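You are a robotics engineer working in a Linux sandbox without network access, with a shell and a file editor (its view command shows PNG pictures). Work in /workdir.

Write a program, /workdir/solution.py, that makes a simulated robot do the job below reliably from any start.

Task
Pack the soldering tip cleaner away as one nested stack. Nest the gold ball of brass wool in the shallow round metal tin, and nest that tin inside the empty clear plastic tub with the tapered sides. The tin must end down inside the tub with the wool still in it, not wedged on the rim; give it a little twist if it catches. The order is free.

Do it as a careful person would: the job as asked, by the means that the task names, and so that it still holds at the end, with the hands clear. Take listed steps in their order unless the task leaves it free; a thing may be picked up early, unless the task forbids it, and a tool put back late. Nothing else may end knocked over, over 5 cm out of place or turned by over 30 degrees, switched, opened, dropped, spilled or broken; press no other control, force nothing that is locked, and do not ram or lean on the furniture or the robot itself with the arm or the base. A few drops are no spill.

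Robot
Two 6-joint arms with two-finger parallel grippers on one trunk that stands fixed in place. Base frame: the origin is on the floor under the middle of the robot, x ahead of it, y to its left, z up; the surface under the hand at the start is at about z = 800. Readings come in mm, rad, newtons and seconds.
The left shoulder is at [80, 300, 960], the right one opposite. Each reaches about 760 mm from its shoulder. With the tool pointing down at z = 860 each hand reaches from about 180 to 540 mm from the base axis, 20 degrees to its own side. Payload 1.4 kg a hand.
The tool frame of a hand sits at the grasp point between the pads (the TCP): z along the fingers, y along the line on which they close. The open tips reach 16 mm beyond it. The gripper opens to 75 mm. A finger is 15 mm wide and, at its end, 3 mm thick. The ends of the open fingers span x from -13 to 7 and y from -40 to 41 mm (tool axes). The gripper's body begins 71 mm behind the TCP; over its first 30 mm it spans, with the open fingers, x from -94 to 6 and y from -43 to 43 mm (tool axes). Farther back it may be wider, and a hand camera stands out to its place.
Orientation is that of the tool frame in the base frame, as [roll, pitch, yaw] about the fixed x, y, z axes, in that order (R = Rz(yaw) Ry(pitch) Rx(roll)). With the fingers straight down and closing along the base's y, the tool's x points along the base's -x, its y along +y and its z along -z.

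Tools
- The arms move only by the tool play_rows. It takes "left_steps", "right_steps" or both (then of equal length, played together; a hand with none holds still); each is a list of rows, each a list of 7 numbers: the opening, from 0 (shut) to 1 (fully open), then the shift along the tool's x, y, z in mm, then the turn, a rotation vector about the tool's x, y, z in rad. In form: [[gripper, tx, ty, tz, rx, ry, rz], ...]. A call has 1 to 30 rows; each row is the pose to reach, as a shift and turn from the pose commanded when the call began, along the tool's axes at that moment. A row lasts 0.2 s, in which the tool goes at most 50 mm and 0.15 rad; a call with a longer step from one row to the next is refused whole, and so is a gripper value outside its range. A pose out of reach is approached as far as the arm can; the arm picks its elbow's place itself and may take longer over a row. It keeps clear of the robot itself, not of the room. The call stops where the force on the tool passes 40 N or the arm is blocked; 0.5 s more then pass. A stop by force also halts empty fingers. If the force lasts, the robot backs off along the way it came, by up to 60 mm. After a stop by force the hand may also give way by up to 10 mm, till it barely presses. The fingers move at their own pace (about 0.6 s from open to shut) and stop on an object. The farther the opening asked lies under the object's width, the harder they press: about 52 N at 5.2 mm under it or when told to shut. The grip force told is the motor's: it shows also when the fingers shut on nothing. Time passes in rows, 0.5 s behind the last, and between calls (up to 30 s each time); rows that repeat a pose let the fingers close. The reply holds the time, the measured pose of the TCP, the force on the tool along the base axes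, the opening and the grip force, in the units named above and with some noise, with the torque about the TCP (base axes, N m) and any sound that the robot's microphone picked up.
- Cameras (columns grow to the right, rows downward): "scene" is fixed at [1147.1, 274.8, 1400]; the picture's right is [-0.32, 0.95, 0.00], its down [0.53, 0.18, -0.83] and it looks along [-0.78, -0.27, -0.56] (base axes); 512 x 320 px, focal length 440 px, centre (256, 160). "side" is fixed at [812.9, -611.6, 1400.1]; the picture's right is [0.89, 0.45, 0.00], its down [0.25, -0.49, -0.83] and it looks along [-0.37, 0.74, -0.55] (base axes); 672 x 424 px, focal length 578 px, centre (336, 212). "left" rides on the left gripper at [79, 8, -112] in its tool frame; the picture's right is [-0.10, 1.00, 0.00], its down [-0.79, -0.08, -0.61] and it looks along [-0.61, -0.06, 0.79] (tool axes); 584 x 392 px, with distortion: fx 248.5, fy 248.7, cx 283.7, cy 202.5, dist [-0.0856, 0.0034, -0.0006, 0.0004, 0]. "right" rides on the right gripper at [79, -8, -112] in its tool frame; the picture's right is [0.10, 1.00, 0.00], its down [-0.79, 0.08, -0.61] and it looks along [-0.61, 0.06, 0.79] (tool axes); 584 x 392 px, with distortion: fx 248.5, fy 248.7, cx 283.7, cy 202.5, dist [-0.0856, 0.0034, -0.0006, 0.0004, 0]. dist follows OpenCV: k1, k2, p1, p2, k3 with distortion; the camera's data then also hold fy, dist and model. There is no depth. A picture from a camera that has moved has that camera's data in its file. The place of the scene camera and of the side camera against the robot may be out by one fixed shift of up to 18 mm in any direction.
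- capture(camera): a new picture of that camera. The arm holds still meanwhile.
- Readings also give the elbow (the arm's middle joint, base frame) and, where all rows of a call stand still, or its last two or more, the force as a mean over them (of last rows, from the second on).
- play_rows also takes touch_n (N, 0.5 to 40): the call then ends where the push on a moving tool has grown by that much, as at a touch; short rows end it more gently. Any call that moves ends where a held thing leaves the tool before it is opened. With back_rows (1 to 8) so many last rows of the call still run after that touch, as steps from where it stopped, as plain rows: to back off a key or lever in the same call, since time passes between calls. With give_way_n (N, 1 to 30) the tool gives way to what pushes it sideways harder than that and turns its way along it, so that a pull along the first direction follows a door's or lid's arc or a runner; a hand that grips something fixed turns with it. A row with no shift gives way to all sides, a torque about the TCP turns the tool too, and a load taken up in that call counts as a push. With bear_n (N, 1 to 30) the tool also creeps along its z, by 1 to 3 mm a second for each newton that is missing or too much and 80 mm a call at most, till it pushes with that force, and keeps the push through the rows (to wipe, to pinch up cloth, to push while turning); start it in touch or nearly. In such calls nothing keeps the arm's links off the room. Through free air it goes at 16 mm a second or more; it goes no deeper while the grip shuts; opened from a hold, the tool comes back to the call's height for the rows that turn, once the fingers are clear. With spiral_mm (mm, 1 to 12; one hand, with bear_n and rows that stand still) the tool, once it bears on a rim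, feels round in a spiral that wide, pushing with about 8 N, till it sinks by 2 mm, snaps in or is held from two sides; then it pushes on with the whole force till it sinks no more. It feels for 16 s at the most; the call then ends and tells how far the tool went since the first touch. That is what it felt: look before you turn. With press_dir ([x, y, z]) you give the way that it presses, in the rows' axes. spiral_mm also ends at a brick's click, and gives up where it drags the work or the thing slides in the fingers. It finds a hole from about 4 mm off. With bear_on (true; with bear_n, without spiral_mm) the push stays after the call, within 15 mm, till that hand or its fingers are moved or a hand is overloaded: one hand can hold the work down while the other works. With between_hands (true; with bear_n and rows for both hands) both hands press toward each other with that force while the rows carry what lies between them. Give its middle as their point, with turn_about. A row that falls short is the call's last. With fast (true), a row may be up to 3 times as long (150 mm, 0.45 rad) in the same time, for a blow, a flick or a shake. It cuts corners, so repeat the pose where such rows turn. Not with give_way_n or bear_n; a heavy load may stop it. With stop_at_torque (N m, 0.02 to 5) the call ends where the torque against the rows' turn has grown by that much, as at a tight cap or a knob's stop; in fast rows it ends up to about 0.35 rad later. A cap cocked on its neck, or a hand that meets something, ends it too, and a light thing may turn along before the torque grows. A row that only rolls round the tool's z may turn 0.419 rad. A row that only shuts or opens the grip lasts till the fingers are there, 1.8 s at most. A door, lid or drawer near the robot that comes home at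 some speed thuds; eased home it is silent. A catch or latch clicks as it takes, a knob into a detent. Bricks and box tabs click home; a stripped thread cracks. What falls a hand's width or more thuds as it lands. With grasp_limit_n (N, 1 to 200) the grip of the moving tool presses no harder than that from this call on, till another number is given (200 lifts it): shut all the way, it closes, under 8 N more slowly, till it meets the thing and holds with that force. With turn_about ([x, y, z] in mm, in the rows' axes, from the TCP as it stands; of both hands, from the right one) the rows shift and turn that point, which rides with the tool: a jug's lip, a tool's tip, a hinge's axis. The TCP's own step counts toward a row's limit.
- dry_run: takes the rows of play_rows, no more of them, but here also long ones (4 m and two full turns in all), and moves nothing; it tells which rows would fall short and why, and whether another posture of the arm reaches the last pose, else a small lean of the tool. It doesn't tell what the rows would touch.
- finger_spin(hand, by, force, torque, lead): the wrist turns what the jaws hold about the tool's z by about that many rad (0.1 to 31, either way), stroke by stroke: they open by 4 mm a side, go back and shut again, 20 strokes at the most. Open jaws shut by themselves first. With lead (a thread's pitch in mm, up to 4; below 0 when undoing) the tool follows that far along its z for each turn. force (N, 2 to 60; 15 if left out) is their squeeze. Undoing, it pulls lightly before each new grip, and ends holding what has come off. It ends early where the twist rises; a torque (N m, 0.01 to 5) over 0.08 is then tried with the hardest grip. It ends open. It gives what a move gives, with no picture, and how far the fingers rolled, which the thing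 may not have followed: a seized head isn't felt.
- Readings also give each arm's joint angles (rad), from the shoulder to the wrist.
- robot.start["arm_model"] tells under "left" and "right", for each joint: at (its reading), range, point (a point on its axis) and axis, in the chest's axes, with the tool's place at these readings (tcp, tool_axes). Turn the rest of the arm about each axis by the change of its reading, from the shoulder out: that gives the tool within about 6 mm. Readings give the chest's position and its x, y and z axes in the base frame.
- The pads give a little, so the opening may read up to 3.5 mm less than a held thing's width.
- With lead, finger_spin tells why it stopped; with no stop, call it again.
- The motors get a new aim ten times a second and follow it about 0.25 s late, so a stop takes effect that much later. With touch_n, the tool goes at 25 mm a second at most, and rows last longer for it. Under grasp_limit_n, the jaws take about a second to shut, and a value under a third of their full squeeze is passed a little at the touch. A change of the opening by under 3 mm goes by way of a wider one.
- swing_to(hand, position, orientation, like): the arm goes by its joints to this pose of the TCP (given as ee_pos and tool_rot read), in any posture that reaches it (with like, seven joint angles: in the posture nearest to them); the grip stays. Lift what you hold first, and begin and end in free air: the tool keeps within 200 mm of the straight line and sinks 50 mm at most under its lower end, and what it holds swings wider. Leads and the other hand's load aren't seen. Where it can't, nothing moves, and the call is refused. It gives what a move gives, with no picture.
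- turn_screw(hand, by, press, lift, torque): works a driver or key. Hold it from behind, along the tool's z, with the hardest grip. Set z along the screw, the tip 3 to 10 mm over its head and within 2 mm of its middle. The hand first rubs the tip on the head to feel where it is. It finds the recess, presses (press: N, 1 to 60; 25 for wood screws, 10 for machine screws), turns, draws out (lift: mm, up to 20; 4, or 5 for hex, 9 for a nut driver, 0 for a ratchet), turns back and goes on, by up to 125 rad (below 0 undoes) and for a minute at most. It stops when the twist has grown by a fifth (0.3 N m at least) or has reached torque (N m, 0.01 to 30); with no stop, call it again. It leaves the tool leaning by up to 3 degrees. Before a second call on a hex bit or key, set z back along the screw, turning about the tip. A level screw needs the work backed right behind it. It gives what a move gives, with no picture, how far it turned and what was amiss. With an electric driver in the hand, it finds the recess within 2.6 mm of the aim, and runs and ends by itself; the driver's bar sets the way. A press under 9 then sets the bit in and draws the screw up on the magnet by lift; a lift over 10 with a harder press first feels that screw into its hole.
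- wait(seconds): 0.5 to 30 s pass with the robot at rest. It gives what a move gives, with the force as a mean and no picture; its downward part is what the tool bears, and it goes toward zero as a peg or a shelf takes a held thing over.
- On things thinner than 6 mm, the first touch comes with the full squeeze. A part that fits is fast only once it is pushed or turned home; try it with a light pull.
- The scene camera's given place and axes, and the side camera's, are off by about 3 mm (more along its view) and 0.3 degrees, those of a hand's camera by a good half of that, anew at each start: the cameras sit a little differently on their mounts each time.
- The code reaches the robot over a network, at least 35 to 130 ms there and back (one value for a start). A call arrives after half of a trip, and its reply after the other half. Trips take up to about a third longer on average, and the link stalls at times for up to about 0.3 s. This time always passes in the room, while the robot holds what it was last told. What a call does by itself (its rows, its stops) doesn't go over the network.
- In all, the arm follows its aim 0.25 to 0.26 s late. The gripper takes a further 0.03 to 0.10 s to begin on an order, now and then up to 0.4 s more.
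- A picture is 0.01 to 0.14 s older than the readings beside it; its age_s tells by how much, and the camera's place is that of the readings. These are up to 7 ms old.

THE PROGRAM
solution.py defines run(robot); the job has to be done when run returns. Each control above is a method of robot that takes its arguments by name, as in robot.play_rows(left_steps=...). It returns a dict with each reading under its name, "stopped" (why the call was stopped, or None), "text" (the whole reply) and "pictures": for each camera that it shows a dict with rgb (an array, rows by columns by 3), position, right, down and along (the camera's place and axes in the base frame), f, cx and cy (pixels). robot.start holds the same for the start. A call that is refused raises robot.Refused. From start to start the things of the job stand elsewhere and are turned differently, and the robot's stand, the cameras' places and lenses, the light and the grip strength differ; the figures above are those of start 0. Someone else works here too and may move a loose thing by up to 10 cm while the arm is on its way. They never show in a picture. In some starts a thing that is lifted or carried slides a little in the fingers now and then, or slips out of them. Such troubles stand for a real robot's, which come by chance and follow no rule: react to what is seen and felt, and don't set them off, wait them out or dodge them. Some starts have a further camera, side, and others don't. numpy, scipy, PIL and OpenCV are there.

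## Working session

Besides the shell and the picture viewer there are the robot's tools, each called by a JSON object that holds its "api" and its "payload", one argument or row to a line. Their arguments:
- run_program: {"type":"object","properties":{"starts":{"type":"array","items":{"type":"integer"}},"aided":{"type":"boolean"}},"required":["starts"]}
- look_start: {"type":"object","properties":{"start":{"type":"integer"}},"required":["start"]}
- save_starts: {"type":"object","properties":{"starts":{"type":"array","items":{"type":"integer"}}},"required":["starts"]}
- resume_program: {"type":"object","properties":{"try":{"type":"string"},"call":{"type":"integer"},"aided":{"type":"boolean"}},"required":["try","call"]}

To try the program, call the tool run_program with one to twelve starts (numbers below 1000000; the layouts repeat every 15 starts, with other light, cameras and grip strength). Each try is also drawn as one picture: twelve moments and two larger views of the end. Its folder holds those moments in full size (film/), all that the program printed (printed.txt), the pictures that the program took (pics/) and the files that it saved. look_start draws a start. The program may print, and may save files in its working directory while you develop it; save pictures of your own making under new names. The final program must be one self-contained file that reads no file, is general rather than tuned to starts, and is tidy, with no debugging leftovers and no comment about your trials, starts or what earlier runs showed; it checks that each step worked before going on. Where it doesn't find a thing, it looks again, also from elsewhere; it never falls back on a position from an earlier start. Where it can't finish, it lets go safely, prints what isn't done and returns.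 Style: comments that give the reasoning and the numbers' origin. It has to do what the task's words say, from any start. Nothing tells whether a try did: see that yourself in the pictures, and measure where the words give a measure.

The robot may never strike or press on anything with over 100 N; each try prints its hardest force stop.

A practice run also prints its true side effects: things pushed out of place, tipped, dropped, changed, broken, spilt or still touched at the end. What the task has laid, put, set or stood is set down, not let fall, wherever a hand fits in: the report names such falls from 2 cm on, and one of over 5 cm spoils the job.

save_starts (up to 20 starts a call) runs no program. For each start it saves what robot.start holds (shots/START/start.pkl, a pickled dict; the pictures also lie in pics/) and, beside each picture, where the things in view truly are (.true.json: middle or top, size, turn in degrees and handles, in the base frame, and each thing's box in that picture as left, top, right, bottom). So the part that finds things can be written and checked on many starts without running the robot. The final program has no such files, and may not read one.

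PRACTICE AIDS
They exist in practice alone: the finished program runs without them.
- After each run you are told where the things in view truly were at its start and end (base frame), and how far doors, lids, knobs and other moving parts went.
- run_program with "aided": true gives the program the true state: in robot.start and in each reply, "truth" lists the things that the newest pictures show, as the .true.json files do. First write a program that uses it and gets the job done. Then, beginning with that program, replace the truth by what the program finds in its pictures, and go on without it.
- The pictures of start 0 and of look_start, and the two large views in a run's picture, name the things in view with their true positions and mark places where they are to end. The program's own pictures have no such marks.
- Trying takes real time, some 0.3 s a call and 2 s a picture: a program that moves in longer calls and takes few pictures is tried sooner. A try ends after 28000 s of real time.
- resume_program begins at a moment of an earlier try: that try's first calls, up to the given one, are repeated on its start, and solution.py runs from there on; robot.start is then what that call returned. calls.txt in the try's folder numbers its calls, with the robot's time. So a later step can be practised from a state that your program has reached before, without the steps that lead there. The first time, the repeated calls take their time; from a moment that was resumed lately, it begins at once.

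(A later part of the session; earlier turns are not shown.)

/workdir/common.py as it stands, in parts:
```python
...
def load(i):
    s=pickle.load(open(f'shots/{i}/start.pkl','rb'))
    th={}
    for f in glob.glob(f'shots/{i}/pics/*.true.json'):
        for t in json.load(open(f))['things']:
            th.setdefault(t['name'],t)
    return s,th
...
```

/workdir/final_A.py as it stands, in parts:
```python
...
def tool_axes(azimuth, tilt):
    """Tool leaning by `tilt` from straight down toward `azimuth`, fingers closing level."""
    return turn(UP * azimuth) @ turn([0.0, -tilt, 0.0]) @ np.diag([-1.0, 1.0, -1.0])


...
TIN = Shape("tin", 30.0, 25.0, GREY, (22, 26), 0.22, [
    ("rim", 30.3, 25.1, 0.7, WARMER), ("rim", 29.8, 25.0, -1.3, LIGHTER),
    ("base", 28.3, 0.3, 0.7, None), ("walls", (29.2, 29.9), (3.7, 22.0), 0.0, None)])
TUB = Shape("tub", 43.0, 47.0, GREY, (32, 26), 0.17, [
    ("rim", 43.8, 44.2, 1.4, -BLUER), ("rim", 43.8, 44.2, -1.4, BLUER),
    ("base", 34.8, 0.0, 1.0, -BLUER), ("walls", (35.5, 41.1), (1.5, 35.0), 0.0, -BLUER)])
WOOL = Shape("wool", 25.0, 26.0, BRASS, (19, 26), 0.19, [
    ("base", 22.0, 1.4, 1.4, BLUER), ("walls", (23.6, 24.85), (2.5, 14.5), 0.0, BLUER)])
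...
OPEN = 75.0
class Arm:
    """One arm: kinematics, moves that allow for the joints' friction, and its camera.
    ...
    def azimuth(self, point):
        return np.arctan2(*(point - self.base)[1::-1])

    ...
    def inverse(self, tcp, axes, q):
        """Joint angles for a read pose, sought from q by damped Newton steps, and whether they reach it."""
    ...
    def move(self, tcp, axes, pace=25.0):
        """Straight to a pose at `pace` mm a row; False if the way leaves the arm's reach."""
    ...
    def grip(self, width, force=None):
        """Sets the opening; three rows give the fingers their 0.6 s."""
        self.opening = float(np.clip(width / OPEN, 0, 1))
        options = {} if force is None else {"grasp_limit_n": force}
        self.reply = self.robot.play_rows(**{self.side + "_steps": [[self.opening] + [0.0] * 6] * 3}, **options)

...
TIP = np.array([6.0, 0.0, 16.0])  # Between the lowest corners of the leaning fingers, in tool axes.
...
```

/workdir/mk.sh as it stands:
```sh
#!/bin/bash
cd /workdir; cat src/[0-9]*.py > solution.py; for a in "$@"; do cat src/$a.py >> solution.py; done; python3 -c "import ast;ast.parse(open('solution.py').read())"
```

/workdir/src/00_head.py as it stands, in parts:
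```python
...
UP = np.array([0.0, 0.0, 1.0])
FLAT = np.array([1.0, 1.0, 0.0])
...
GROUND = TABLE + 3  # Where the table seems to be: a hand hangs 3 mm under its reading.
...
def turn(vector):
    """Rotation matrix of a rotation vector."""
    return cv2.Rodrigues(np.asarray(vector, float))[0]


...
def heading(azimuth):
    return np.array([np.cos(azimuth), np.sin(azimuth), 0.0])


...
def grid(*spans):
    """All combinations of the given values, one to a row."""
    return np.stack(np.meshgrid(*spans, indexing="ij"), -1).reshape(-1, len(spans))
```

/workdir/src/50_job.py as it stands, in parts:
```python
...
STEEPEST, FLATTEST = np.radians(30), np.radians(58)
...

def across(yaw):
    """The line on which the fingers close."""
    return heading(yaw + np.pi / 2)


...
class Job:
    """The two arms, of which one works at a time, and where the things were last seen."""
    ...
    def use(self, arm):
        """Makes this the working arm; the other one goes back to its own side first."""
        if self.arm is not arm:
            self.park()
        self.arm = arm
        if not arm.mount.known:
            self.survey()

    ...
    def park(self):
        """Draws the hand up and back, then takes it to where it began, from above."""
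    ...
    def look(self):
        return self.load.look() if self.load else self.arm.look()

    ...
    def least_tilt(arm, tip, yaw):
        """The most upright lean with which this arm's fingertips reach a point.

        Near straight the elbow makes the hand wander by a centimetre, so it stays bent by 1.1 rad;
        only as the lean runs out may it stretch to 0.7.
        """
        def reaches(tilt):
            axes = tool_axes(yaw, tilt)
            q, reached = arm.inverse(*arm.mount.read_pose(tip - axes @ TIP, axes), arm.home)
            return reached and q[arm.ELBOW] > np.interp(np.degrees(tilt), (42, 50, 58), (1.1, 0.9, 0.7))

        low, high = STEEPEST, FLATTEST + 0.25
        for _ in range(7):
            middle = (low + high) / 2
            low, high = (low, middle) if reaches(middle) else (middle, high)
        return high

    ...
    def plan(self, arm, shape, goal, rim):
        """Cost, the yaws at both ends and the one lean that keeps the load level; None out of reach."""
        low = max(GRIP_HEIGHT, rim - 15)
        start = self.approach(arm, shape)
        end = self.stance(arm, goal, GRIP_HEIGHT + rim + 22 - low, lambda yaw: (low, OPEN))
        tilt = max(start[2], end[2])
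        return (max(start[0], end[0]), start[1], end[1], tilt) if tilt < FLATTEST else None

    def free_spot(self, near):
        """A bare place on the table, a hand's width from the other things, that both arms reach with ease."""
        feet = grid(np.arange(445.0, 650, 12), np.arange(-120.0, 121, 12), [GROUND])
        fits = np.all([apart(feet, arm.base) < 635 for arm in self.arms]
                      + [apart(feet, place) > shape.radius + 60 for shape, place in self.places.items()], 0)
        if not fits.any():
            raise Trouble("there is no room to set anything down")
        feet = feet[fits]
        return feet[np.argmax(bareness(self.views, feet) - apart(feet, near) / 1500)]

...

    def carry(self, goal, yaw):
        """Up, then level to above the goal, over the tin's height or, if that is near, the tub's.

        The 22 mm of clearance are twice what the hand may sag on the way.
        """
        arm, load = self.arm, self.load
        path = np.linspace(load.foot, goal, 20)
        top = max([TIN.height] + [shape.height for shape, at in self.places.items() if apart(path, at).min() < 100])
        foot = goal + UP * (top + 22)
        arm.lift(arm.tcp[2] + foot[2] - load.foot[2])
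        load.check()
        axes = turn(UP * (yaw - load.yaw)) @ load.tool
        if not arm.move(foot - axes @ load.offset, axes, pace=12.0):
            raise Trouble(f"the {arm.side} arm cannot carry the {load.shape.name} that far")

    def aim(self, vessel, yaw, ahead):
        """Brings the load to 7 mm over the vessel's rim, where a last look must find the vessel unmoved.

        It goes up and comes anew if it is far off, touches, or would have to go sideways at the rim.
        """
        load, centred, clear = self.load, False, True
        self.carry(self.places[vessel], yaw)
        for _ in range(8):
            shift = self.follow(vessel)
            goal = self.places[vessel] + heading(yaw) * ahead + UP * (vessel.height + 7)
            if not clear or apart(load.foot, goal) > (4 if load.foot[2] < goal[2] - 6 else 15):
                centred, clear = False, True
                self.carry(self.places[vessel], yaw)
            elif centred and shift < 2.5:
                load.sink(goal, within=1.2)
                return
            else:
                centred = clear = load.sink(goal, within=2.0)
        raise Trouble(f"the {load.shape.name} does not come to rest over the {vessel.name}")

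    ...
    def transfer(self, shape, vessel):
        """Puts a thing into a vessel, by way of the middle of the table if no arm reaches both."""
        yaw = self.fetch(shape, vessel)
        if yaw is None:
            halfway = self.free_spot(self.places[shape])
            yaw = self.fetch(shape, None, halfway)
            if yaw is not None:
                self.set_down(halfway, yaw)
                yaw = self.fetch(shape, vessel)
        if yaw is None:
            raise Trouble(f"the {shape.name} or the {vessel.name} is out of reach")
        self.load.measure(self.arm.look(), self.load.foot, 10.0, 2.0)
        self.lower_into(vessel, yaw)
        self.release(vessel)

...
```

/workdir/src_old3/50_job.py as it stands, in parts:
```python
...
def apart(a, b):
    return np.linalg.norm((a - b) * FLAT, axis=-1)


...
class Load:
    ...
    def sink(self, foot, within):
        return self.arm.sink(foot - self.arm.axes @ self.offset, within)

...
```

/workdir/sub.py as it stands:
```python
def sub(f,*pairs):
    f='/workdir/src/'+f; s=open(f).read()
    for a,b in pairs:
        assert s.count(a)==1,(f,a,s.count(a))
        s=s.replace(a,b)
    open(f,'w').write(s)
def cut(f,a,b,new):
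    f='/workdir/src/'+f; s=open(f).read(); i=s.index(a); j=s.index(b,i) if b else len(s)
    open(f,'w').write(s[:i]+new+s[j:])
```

```bash
cd /workdir && cat mkres.py; cat > movers.py <<'E'
import glob,pickle,numpy as np
out=[]
for f in sorted(glob.glob('runs/*/log.pkl')):
    try: L=pickle.load(open(f,'rb'))
    except Exception as e: continue
    if not isinstance(L,list) or not L or not isinstance(L[0],dict) or 'truth' not in L[0]: continue
    last={}
    for i,e in enumerate(L):
        T=e.get('truth') or {}
        if not isinstance(T,dict): break
        for k,v in T.items():
            if k not in('brass wool','tip cleaner tin','plastic tub'): continue
            c=np.array(v['centre'],float); z0={'brass wool':813,'tip cleaner tin':812.4,'plastic tub':823.6}[k]
            if k in last:
                p=last[k]
                if np.linalg.norm(c-p)>18 and abs(c[2]-z0)<1.5 and abs(p[2]-z0)<1.5 and v.get('tilt',0)<3:
                    r=e['reply']; hands=min(np.linalg.norm(np.array(r[s+'_ee_pos'])-c) for s in('left','right'))
                    d=lambda q:min(np.hypot(q[0]-80,q[1]-s*300) for s in(1,-1))
                    out.append((f.split('/')[1],i,k[-4:],p[:2].round(),c[:2].round(),round(np.linalg.norm(c-p)),round(d(p)),round(d(c)),round(hands)))
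            last[k]=c
seen=set()
for o in out:
    key=(o[2],tuple(o[3]),tuple(o[4]))
    if key in seen: continue
    seen.add(key); print(*o)
E
python3 movers.py
```

```text
# mkres.py RUN:CALL ... -- extra dev files : dev build that can be resumed from those moments
import pickle,sys,base64,cv2,json,os,numpy as np
a=sys.argv[1:]; k=a.index('--') if '--' in a else len(a); out=[]
for rc in a[:k]:
    run,call=rc.split(':'); L=pickle.load(open(f'runs/{run}/log.pkl','rb'))
    s={k:v for k,v in L[0]['reply'].items() if k not in('text',)}
    r=[e['reply'] for e in L[:int(call)+1] if 'left_ee_pos' in e['reply'] and 'right_ee_pos' in e['reply']][-1]; cam=json.load(open(f'runs/{run}/pics/000_scene.json'))
    out.append((r['left_ee_pos']+r['right_ee_pos'],s,cam,base64.b64encode(open(f'runs/{run}/pics/000_scene.png','rb').read()).decode()))
open('src/dev_resume.py','w').write('''
import base64
STARTS0=%r
_init=Job.__init__
def _resumed(s,robot):
    r=robot.wait(seconds=0.5); p=np.r_[r['left_ee_pos'],r['right_ee_pos']]
    _,st,cam,png=min(STARTS0,key=lambda e:np.linalg.norm(p-e[0]))
    robot.log[0]['reply']=dict(st); cam=dict(cam); cam['rgb']=cv2.imdecode(np.frombuffer(base64.b64decode(png),np.uint8),1)[...,::-1]
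    robot.start=dict(st,pictures=dict(scene=cam)); _init(s,robot)
    for a in s.arms:
        a.reply=r; a.aim=a.joints(); a.opening=a.width/75
        if apart(a.tcp,a.rest)>60 and abs(apart(a.tcp,a.rest+UP*60))>25: s.arm=a
Job.__init__=_resumed
_work=Job.work
def _w(s):
    if s.setbacks==0: raise Trouble('resumed')
    _work(s)
Job.work=_w
'''%out)
os.system('./mk.sh dev dev_resume '+' '.join(a[k+1:]))
008_start13 14 wool [ 623. -126.] [ 693. -140.] 71 570 634 93
011_start3 109  tin [620. -50.] [650. -38.] 32 595 627 52
013_start1 15 wool [650. -60.] [686. -86.] 44 618 643 98
013_start2 15 wool [ 687. -185.] [ 655. -152.] 46 618 594 91
014_start3 13  tin [620. -50.] [639. -96.] 50 595 595 79
014_start5 48  tub [692. 173.] [684. 124.] 50 625 629 119
014_start5 50  tub [682. 116.] [677.  87.] 29 629 634 122
018_start1 17 wool [650. -60.] [698. -95.] 59 618 651 81
023_start2 17 wool [ 687. -185.] [ 626. -184.] 61 618 558 75
028_start25 125  tub [692. 123.] [710.  79.] 48 637 668 109
028_start25 147  tub [710.  79.] [756.  62.] 49 668 717 141
028_start26 17 wool [ 650. -110.] [ 605. -143.] 56 601 548 73
049_start58 50 wool [ 623. -125.] [ 627. -107.] 18 571 580 72
049_start60 31 wool [ 623. -120.] [ 689. -123.] 66 572 634 119
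049_start63 27 wool [626.  77.] [557.  71.] 69 590 529 92
```

```bash
cd /workdir && grep -v "match\|search\|mount" runs/028_start25/notes.txt | cut -c1-170 | sed -n '14,60p'; cat odd.txt; grep -c . runs/*/notes.txt | wc -l
```

```text
44 aimed tips up 13.8 fwd -2.0 lat 2.2 w 50.6 ool575,79,846/0 tin575,79,812/0 tub692,123,824/0
50 sunk True [-1.7 -1.3 -2. ] ool572,79,828/2 tin574,79,812/0 tub692,123,824/0
53 RELEASED ool574,79,817/0 tin574,79,812/0 tub692,123,824/0
55    fit locate full [-0.  -3.8  7. ] [-1.1  0.1] 0.32 1.0
55 seated True ool574,79,817/0 tin574,79,812/0 tub692,123,824/0
68    fit locate tub [ 2.6 -1.9  5.3] [-0.1 -0.6] 0.32 1.0
70    fit locate full [ 0.5 -2.4  7.7] [-1.3 -0.2] 0.27 1.0
73    fit pick full [ 2.9 -2.4  5.9] [-1.5 -0.1] 0.34 1.0
75    fit pick full [ 3.6 -2.8  4.9] [-2.4  0.7] 0.32 1.0
83    fit pick full [ 3.8 -3.2  3.9] [-2.5  0.7] 0.25 1.0
88    fit pick full [ 4.8 -4.8  3.5] [-2.3  1.1] 0.24 1.0
90    fit pick full [ 6.3 -4.6  0.9] [-1.2  0.2] 0.26 1.0
90 PICKED full left tilt 50 skew -0.0 tips up 18.5 fwd -0.1 lat 0.7 w 58.4 ool574,78,817/0 tin574,78,813/0 tub692,123,824/0
105 DROP t d 73 z 877 ool624,101,817/0 tin624,101,812/0 tub692,123,824/0
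105 TROUBLE lower_into dropped ool624,101,817/0 tin624,101,812/0 tub692,123,824/0
115 STOCK ['full', 'tub']
117    fit locate full [-0.1 -2.7  6.5] [-0.4 -0.5] 0.29 1.0
117 seated True ool624,101,817/0 tin624,101,812/0 tub692,123,824/0
119    fit locate tub [3.1 0.7 4.9] [-0.3 -0.8] 0.29 1.0
121    fit locate full [-0.  -3.3  7.4] [-0.5 -0. ] 0.29 1.0
124    fit pick full [ 1.4 -4.2  5.9] [-1.3 -0.2] 0.35 0.99
126    fit pick full [ 2.3 -4.   5.1] [-2.6  0.3] 0.31 0.99
133    fit pick full [ 1.8 -4.4  4.5] [-2.5  0.8] 0.28 1.0
140    fit pick full [ 3.  -4.5  3.6] [-2.6  0.2] 0.22 1.0
142    fit pick full [ 6.6 -4.3  2.2] [-1.1 -0.6] 0.28 1.0
142 PICKED full left tilt 50 skew -0.0 tips up 15.6 fwd -3.3 lat 0.4 w 59.1 ool623,99,817/0 tin623,100,812/0 tub710,79,824/0
157 DROP t d 63 z 878 ool590,140,816/160 tin676,91,812/0 tub756,62,824/0
191 END ool590,140,816/160 tin676,91,812/0 tub756,62,824/0
028_start15:147 028_start16:108 028_start19:124 028_start21:106 028_start23:106 028_start24:106 028_start25:157 028_start29:111 027_start47:34 027_start52:95

89
```

```bash
cd /workdir && python3 - <<'E'
import pickle,numpy as np
L=pickle.load(open('runs/028_start25/log.pkl','rb'))
for i in list(range(122,128))+list(range(143,158)):
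    e=L[i]; r=e['reply']; T=e['truth']
    print(i,e['name'][:4],e['tag'],r.get('time'),np.round(r['left_ee_pos']),'tin',np.round(T['tip cleaner tin']['centre']),'tub',np.round(T['plastic tub']['centre']))
E
```

```text
122 play pick 166.8 [546. 127. 939.] tin [624. 101. 812.] tub [692. 123. 824.]
123 play pick 168.6 [600. 103. 906.] tin [624. 101. 812.] tub [692. 123. 824.]Traceback (most recent call last):
  File "<stdin>", line 5, in <module>
KeyError: 'left_ee_pos'
```

```bash
cd /workdir && python3 - <<'E'
import pickle,numpy as np
L=pickle.load(open('runs/028_start25/log.pkl','rb'))
for i in list(range(122,128))+list(range(143,158)):
    e=L[i]; r=e['reply']; T=e['truth']
    print(i,e['name'][:4],e['tag'],r.get('time'),np.round(r.get('left_ee_pos',[0])),'tin',np.round(T['tip cleaner tin']['centre']),'tub',np.round(T['plastic tub']['centre']))
E
cat > movers2.py <<'E'
import glob,pickle,numpy as np
for f in sorted(glob.glob('runs/*/log.pkl')):
    try: L=pickle.load(open(f,'rb'))
    except Exception as e: continue
    if not isinstance(L,list) or not L or not isinstance(L[0],dict) or 'truth' not in L[0] or not isinstance(L[0]['truth'],dict): continue
    last=None
    for i,e in enumerate(L):
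        T=e.get('truth') or {}
        if 'plastic tub' in T:
            c=np.array(T['plastic tub']['centre'],float)
            if last is not None and np.linalg.norm(c-last)>12: print(f.split('/')[1],i,e.get('tag'),last[:2],c[:2])
            last=c
E
python3 movers2.py
```

```text
122 play pick 166.8 [546. 127. 939.] tin [624. 101. 812.] tub [692. 123. 824.]
123 play pick 168.6 [600. 103. 906.] tin [624. 101. 812.] tub [692. 123. 824.]
124 capt pick None [0] tin [624. 101. 812.] tub [692. 123. 824.]
125 play pick 170.4 [614.  98. 872.] tin [624. 101. 812.] tub [710.  79. 824.]
126 capt pick None [0] tin [624. 101. 812.] tub [710.  79. 824.]
127 play pick 171.9 [616.  99. 867.] tin [624. 101. 812.] tub [710.  79. 824.]
143 play lower_into 189.2 [616.  99. 903.] tin [624. 100. 878.] tub [710.  79. 824.]
144 play lower_into 190.2 [615.  99. 908.] tin [623. 100. 883.] tub [710.  79. 824.]
145 play lower_into 191.8 [648. 110. 902.] tin [655. 109. 878.] tub [710.  79. 824.]
146 capt lower_into None [0] tin [655. 109. 878.] tub [710.  79. 824.]
147 play lower_into 193.7 [648. 110. 902.] tin [676.  91. 813.] tub [756.  62. 824.]
148 play let_go 194.9 [648. 110. 902.] tin [676.  91. 812.] tub [756.  62. 824.]
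149 play let_go 196.1 [648. 110. 902.] tin [676.  91. 812.] tub [756.  62. 824.]
150 play survey 200.1 [404. 178. 997.] tin [676.  91. 812.] tub [756.  62. 824.]
151 capt survey None [0] tin [676.  91. 812.] tub [756.  62. 824.]
152 play survey 201.8 [438.  68. 991.] tin [676.  91. 812.] tub [756.  62. 824.]
153 capt survey None [0] tin [676.  91. 812.] tub [756.  62. 824.]
154 play survey 203.9 [475.  97. 938.] tin [676.  91. 812.] tub [756.  62. 824.]
155 capt survey None [0] tin [676.  91. 812.] tub [756.  62. 824.]
156 play survey 205.4 [482. 177. 960.] tin [676.  91. 812.] tub [756.  62. 824.]
157 capt survey None [0] tin [676.  91. 812.] tub [756.  62. 824.]
011_start6 124 t low [696. 121.] [710. 121.]
013_start1 127 tin low [646. 174.] [633. 177.]
013_start1 130 tin check [634. 178.] [620. 180.]
013_start1 131 tin check [620. 180.] [562. 192.]
013_start1 133 tin check [562. 192.] [493. 207.]
013_start1 134 tin check [493. 207.] [389. 300.]
013_start3 155 tin low [ 609. -174.] [ 605. -175.]
013_start3 158 tin check [ 605. -175.] [ 595. -177.]
013_start3 159 tin check [ 595. -177.] [ 529. -195.]
013_start3 161 tin check [ 529. -195.] [ 461. -211.]
013_start3 162 tin check [ 461. -211.] [ 390. -300.]
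014_start5 48 lift [692. 173.] [684. 124.]
014_start5 50 above [682. 116.] [677.  87.]
018_start4 136 release [642. 174.] [643. 174.]
018_start4 138 locate [643. 174.] [577. 188.]
018_start4 140 locate [577. 188.] [579. 258.]
018_start4 142 locate [579. 258.] [549. 123.]
018_start4 145 survey [549. 123.] [406. 176.]
018_start4 147 survey [406. 176.] [447.  71.]
018_start4 149 survey [447.  71.] [492.  92.]
018_start4 151 survey [492.  92.] [493. 172.]
018_start4 153 park [493. 172.] [425. 192.]
018_start4 154 park [425. 192.] [391. 300.]
018_start4 180 survey [391. 300.] [428. 288.]
018_start4 182 survey [428. 288.] [490. 196.]
018_start4 184 survey [490. 196.] [533. 231.]
018_start4 186 survey [533. 231.] [510. 310.]
018_start4 188 park [510. 310.] [443. 307.]
018_start4 189 park [443. 307.] [388. 300.]
018_start4 207 survey [389. 300.] [423. 234.]
018_start4 209 survey [423. 234.] [470. 133.]
018_start4 211 survey [470. 133.] [515. 161.]
018_start4 213 survey [515. 161.] [507. 243.]
018_start4 216 survey [506. 243.] [405. 177.]
018_start4 218 survey [405. 177.] [441.  75.]
018_start4 220 survey [441.  75.] [489.  94.]
018_start4 222 survey [489.  94.] [495. 174.]
018_start4 224 park [495. 174.] [434. 191.]
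018_start4 225 park [434. 191.] [386. 299.]
018_start4 251 survey [387. 300.] [426. 288.]
018_start4 253 survey [426. 288.] [494. 194.]
018_start4 255 survey [494. 194.] [530. 231.]
018_start4 257 survey [530. 231.] [513. 312.]
018_start4 259 park [513. 312.] [443. 309.]
018_start4 260 park [443. 309.] [388. 303.]
018_start4 278 survey [390. 302.] [425. 233.]
018_start4 280 survey [425. 233.] [478. 134.]
018_start4 282 survey [478. 134.] [522. 160.]
018_start4 284 survey [521. 160.] [513. 245.]
018_start4 287 survey [511. 245.] [408. 176.]
018_start4 289 survey [408. 176.] [446.  73.]
018_start4 291 survey [446.  73.] [495.  95.]
018_start4 293 survey [495.  95.] [495. 171.]
018_start4 295 park [495. 171.] [428. 189.]
018_start4 296 park [428. 189.] [388. 299.]
028_start25 125 pick [692. 123.] [710.  79.]
028_start25 147 lower_into [710.  79.] [756.  62.]
```

```bash
cd /workdir && cat > reach.py <<'E'
import pickle,numpy as np
exec(open('final_A.py').read())
L=pickle.load(open('runs/051_start100/log.pkl','rb'))
class R: start=L[0]['reply']
a=Arm(R,'left'); a.limits[2,0]=-0.3
print(np.array(R.start['arm_model']['left']['range']).round(2).tolist()); print(a.points.round(), a.model_tcp, a.home)
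for z in (816,840,888):
  for tilt in (50,54,58,62,66,70):
    ax=tool_axes(0,np.radians(tilt)); row={}; q=a.home
    for r in range(560,780,2):
        q,ok=a.inverse(a.base+[r,0,z]-ax@TIP,ax,q)
        if not ok: break
        for e in (1.1,0.9,0.7,0.6,0.5,0.4,0.3):
            if q[2]>e: row[e]=r
        last=(r,q[2].round(2))
    print(z,tilt,row,last)
E
python3 reach.py
```

```text
[[-2.58, 3.02], [-1.54, 2.06], [0.0, 0.0], [0.03, 3.05], [-1.54, 1.54], [0.03, 3.11], [-2.06, 2.06]]
[[  60.  300.  919.]
 [  80.  300.  960.]
 [ 199.  299. 1196.]
 [ 441.  298. 1126.]
 [ 481.  298. 1052.]
 [ 442.  298. 1016.]] [398.5 299.3 885. ] [ 0.00506  0.4674   1.62525  1.04423  1.57551 -0.00401]
816 50 {1.1: 648, 0.9: 668, 0.7: 682, 0.6: 688, 0.5: 692, 0.4: 694, 0.3: 696} (696, np.float64(0.37))
816 54 {1.1: 664, 0.9: 684, 0.7: 698, 0.6: 702, 0.5: 706, 0.4: 710, 0.3: 710} (712, np.float64(0.27))
816 58 {1.1: 678, 0.9: 698, 0.7: 712, 0.6: 716, 0.5: 720, 0.4: 724, 0.3: 724} (724, np.float64(0.41))
816 62 {1.1: 690, 0.9: 710, 0.7: 724, 0.6: 730, 0.5: 734, 0.4: 736, 0.3: 738} (738, np.float64(0.34))
816 66 {1.1: 702, 0.9: 722, 0.7: 736, 0.6: 740, 0.5: 744, 0.4: 748, 0.3: 748} (750, np.float64(0.25))
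816 70 {1.1: 712, 0.9: 732, 0.7: 746, 0.6: 750, 0.5: 754, 0.4: 758, 0.3: 758} (758, np.float64(0.41))
840 50 {1.1: 646, 0.9: 664, 0.7: 678, 0.6: 684, 0.5: 688, 0.4: 692, 0.3: 692} (692, np.float64(0.4))
840 54 {1.1: 660, 0.9: 680, 0.7: 694, 0.6: 700, 0.5: 704, 0.4: 706, 0.3: 708} (708, np.float64(0.38))
840 58 {1.1: 676, 0.9: 694, 0.7: 710, 0.6: 714, 0.5: 718, 0.4: 722, 0.3: 722} (722, np.float64(0.41))
840 62 {1.1: 688, 0.9: 708, 0.7: 722, 0.6: 728, 0.5: 732, 0.4: 734, 0.3: 736} (736, np.float64(0.37))
840 66 {1.1: 702, 0.9: 720, 0.7: 734, 0.6: 740, 0.5: 744, 0.4: 746, 0.3: 748} (748, np.float64(0.37))
840 70 {1.1: 712, 0.9: 730, 0.7: 746, 0.6: 750, 0.5: 754, 0.4: 758, 0.3: 758} (758, np.float64(0.41))
888 50 {1.1: 634, 0.9: 654, 0.7: 668, 0.6: 674, 0.5: 678, 0.4: 680, 0.3: 682} (682, np.float64(0.39))
888 54 {1.1: 650, 0.9: 670, 0.7: 686, 0.6: 690, 0.5: 694, 0.4: 698, 0.3: 700} (700, np.float64(0.3))
888 58 {1.1: 666, 0.9: 686, 0.7: 702, 0.6: 706, 0.5: 710, 0.4: 714, 0.3: 714} (716, np.float64(0.26))
888 62 {1.1: 682, 0.9: 702, 0.7: 716, 0.6: 722, 0.5: 726, 0.4: 728, 0.3: 730} (730, np.float64(0.34))
888 66 {1.1: 696, 0.9: 714, 0.7: 730, 0.6: 734, 0.5: 738, 0.4: 742, 0.3: 742} (744, np.float64(0.28))
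888 70 {1.1: 708, 0.9: 728, 0.7: 742, 0.6: 746, 0.5: 750, 0.4: 754, 0.3: 754} (756, np.float64(0.29))
```

```bash
cd /workdir && md5sum solution.py final_A.py && awk '{printf "%s:%s%s ", $1,$2,substr($4,1,1)}' runs/050_start100/calls.txt | cut -c650-; python3 - <<'E'
import json,glob,numpy as np
for f in sorted(glob.glob('/workdir/runs/050_start100/pics/*.json')):
    if 'true' in f: continue
    j=json.load(open(f)); n=f.split('/')[-1][:-5]
    if int(n[:3])>85: print(n,np.round(j['position']).astype(int).tolist(),round(np.degrees(np.arccos(-j['along'][2]))),end=' | ')
E
```

```text
eedc64b1170205539f8bf945432fcfaa  solution.py
eedc64b1170205539f8bf945432fcfaa  final_A.py
5:91.2p 76:91.2c 77:92.5p 78:93.5p 79:94.5p 80:95.5p 81:96.5p 82:97.5p 83:98.5p 84:99.5p 85:100.5p 86:100.5c 87:101.8p 88:102.8p 89:103.9p 90:104.9p 91:105.9p 92:106.8p 93:107.8p 94:108.8p 95:108.9c 96:111.2p 97:111.2c 98:114.2p 99:115.2p 100:118.6p 101:118.7c 102:120.3p 103:121.9p 104:122.9p 105:126.7p 106:127.7p 107:128.7p 108:129.7p 109:130.7p 110:131.7p 111:132.7p 112:133.7p 113:134.7p 114:135.7p 115:136.7p 116:137.7p 117:138.7p 118:139.7p 119:140.7p 120:141.6p 121:142.6p 122:143.6p 123:144.6p 124:145.6p 125:146.6p 126:147.6p 127:149.2p 128:151.6p 129:152.6p 130:153.8p 131:155.0p 132:157.6p 133:157.7c 134:159.3p 135:159.3c 136:161.4p 137:161.4c 138:162.8p 139:162.9c 140:171.0p 141:171.1c 142:173.4p 143:173.5c 144:174.9p 145:177.7p 146:177.8c 147:179.4p 148:179.5c 149:180.8p 150:181.8p 151:182.8p 152:183.7p 153:184.7p 154:184.8c 155:186.0p 156:187.0p 157:188.0p 158:189.0p 159:190.0p 160:191.0p 161:192.0p 162:193.0p 163:193.1c 164:195.4p 165:197.4p 166:198.6p 167:202.2p 168:203.2p 169:204.2p 170:205.2p 171:206.2p 172:207.2p 173:208.2p 174:209.2p 175:210.2p 176:211.2p 177:212.2p 178:213.2p 179:214.2p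 180:215.2p 181:216.2p 182:217.2p 183:218.2p 184:220.0p 185:222.4p 186:223.4p 187:225.7p 188:226.8p 189:230.2p 190:230.3c 191:231.9p 192:232.0c 193:234.0p 194:234.1c 195:235.5p 196:235.6c 197:245.6p 198:245.7c 199:249.0p 200:249.1c 201:251.9p 202:252.0c 203:253.8p 204:253.8c 205:255.3p 206:257.9p 207:257.9c 208:259.5p 209:259.6c 210:260.7p 211:261.7p 212:262.7p 213:263.7p 214:264.7p 215:264.8c 216:265.9p 217:266.9p 218:267.9p 219:268.9p 220:269.9p 221:270.9p 222:271.9p 223:272.0c 224:274.2p 225:276.2p 226:277.2p 227:280.2p 228:281.2p 229:282.2p 230:283.2p 231:284.2p 232:285.2p 233:286.2p 234:287.2p 235:288.2p 236:289.2p 237:290.2p 238:291.2p 239:292.2p 240:293.2p 241:294.2p 242:295.7p 243:296.7p 244:297.7p 245:298.7p 246:299.6p 247:301.5p 248:303.9p 249:306.3p 250:307.5p 251:309.9p 252:310.0c 253:311.6p 254:311.7c 255:313.7p 256:313.8c 257:315.2p 258:315.3c 259:322.8p 260:322.8c 261:326.8p 262:326.9c 263:330.5p 264:330.6c 265:332.3p 266:334.5p 267:334.5c 268:336.1p 269:336.2c 270:337.5p 271:338.5p 272:339.5p 273:340.5p 274:341.5p 275:342.5p 276:343.4p 277:343.5c 278:344.7p 279:345.7p 280:346.7p 281:347.7p 282:348.7p 283:349.7p 284:350.7p 285:350.7c 286:353.0p 287:353.1c 288:356.1p 289:361.9p 290:361.9c 291:363.2p 292:364.3p 293:365.4p 294:365.5c 295:367.0p 296:368.0p 297:369.1p 298:370.1p 299:371.1p 300:372.1p 301:373.4p 302:374.8p 303:376.4p 304:377.4p 305:378.8p 306:381.4p 307:381.5c 308:382.9p 309:384.1p 310:386.1p 311:388.3p 312:390.1p 
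088_left [434, 148, 915] 88 | 090_left [448, 140, 884] 89 | 102_left [449, 139, 868] 88 | 113_left [448, 139, 850] 86 | 115_left [448, 139, 850] 86 | 120_left [552, 168, 921] 86 | 158_left [290, 241, 1035] 75 | 160_left [336, 152, 1031] 76 | 162_left [373, 181, 961] 83 | 164_left [383, 264, 971] 86 | 167_left [387, 166, 975] 78 | 169_left [383, 166, 974] 78 | 172_left [448, 137, 962] 70 | 174_left [461, 132, 930] 70 | 181_left [462, 131, 913] 69 | 191_left [464, 130, 890] 67 | 221_left [297, 312, 1040] 75 | 223_left [367, 239, 1029] 75 | 225_left [395, 278, 963] 84 | 227_left [379, 360, 970] 86 | 230_left [306, 114, 974] 78 | 232_left [458, 149, 977] 79 | 234_left [310, 97, 973] 78 | 236_left [312, 95, 975] 79 | 239_left [339, 2, 966] 69 | 242_left [346, -2, 931] 69 | 248_left [351, -3, 914] 69 | 256_left [352, -5, 894] 68 | 288_left [297, 275, 1037] 75 | 290_left [352, 197, 1028] 75 | 292_left [390, 225, 963] 84 | 294_left [384, 314, 970] 86 | 297_left [287, 186, 977] 79 | 299_left [458, 144, 975] 79 | 301_left [284, 183, 975] 79 | 304_left [372, 203, 894] 96 | 306_left [389, 194, 865] 96 | 315_left [388, 191, 850] 95 | 323_left [388, 190, 828] 94 | 325_left [389, 189, 827] 94 | 329_left [577, 97, 894] 93 | 333_left [582, 91, 883] 95 | 347_left [458, 143, 978] 80 | 
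```

```bash
cd /workdir && cp -r src src_old6 && python3 - <<'E'
from sub import *
sub('50_job.py',
("""def across(yaw):""","""def spare_lean(rim):
    \"\"\"How much further than FLATTEST the hand may lean over a rim of this height, the load tipping with it.

    The housing sinks by 150 mm a radian, and the fingertips stay at 0.6 of that height over their usual one.
    \"\"\"
    return 0.6 * rim / 150


def across(yaw):"""),
("only as the lean runs out may it stretch to 0.7.","only as the lean runs out may it stretch, in the end to 0.5."),
("(42, 50, 58), (1.1, 0.9, 0.7))","(42, 50, 55, 58), (1.1, 0.9, 0.78, 0.5))"),
("""        \"\"\"Cost, the yaws at both ends and the one lean that keeps the load level; None out of reach.\"\"\"""",
 """        \"\"\"Cost, the yaws at both ends and the lean that keeps the load most nearly level; None out of reach.\"\"\""""),
("""        tilt = max(start[2], end[2])
        return (max(start[0], end[0]), start[1], end[1], tilt) if tilt < FLATTEST else None
""","""        if start[2] > FLATTEST or end[2] > FLATTEST + spare_lean(rim):
            return None
        return max(start[0], end[0]), start[1], end[1], np.clip(end[2], start[2], FLATTEST)
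"""),
("""    def carry(self, goal, yaw):
        \"\"\"Up, then level to above the goal, over the tin's height or, if that is near, the tub's.

        The 22 mm of clearance are twice what the hand may sag on the way.
        \"\"\"""","""    def carry(self, goal, yaw, rim=0.0):
        \"\"\"Up, then level to above the goal, over the tin's height or, if that is near, the tub's.

        The 22 mm of clearance are twice what the hand may sag on the way. To get over a distant `rim`
        the hand leans further, but only if it lacks more than 2 degrees.
        \"\"\""""),
("""        axes = turn(UP * (yaw - load.yaw)) @ load.tool
""","""        axes = turn(UP * (yaw - load.yaw)) @ load.tool
        lack = self.least_tilt(arm, foot + axes @ (TIP - load.offset), yaw) - np.arccos(-axes[2, 2])
        axes = axes @ turn([0.0, -min(lack, spare_lean(rim)) * (lack > 0.035), 0.0])
"""),
("""        self.carry(self.places[vessel], yaw)
        for _ in range(8):""","""        self.carry(self.places[vessel], yaw, vessel.height)
        for _ in range(8):"""),
("""                self.carry(self.places[vessel], yaw)
            elif""","""                self.carry(self.places[vessel], yaw, vessel.height)
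            elif"""),
("""        if yaw is None:
            halfway = self.free_spot""","""        if yaw is None and not self.shared(self.places[shape]):
            halfway = self.free_spot"""),
("""    def free_spot(self, near):
        \"\"\"A bare place on the table, a hand's width from the other things, that both arms reach with ease.\"\"\"
        feet = grid(np.arange(445.0, 650, 12), np.arange(-120.0, 121, 12), [GROUND])
        fits = np.all([apart(feet, arm.base) < 635 for arm in self.arms]
                      + [apart(feet, place) > shape.radius + 60 for shape, place in self.places.items()], 0)
""","""    def shared(self, feet):
        \"\"\"Whether both arms reach these places with ease, leaning by under 50 degrees.\"\"\"
        return np.all([apart(feet, arm.base) < 635 for arm in self.arms], 0)

    def free_spot(self, near):
        \"\"\"A bare place on the table, a hand's width from the other things, that the arms share.\"\"\"
        feet = grid(np.arange(445.0, 650, 12), np.arange(-120.0, 121, 12), [GROUND])
        fits = np.all([self.shared(feet)]
                      + [apart(feet, place) > shape.radius + 60 for shape, place in self.places.items()], 0)
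"""),
)
E
cat > src/exp_push.py <<'E'

# dev only: shove one thing far out before the job
PUSH={}
_run2=_run
def _run(robot):
    key=tuple(np.round(R.T('w')[:2]).astype(int).tolist()); which,far=PUSH.get(key,('u',715))
    job=Job(robot); p=R.T(which); arm=min(job.arms,key=lambda a:apart(p,a.base)); job.use(arm)
    sh={'w':WOOL,'t':TIN,'u':TUB}[which]; yaw=arm.azimuth(p); ax=tool_axes(yaw,np.radians(56)); h=heading(yaw)
    arm.grip(30); tip=p*FLAT-h*(sh.radius+18)+UP*(GROUND+13)
    arm.move(tip+UP*70-ax@TIP,ax); arm.sink(tip-ax@TIP,3.0)
    for _ in range(25):
        d=apart(R.T(which),arm.base)
        if d>far-3: break
        t=arm.tcp+h*min(10,far-d); t[2]=(tip-ax@TIP)[2]
        if not arm.move(t,ax,pace=5.0): break
        arm.look()
    arm.move(arm.tcp-h*20+UP*10,ax); job.park(); arm.grip(OPEN); robot.capture(camera='scene')
    R.say('PUSHED',which,round(apart(R.T(which),arm.base)),R.ts())
    _i=Job.__init__
    def _new(s,r):
        _i(s,r)
        for a in s.arms:
            if a.side==arm.side: a.reply,a.aim,a.way=arm.reply,arm.aim,arm.way
    Job.__init__=_new
    _run2(robot)
PUSH.update({(650,-110):('u',715),(616,-132):('u',730),(631,-62):('u',700),(687,-185):('w',705),(663,-119):('t',700),(681,-78):('t',690)})
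E
./mk.sh dev exp_push; awk 'length>120{print FILENAME": "FNR": "length}' src/[0-9]*.py
```

```text
(no output)
```

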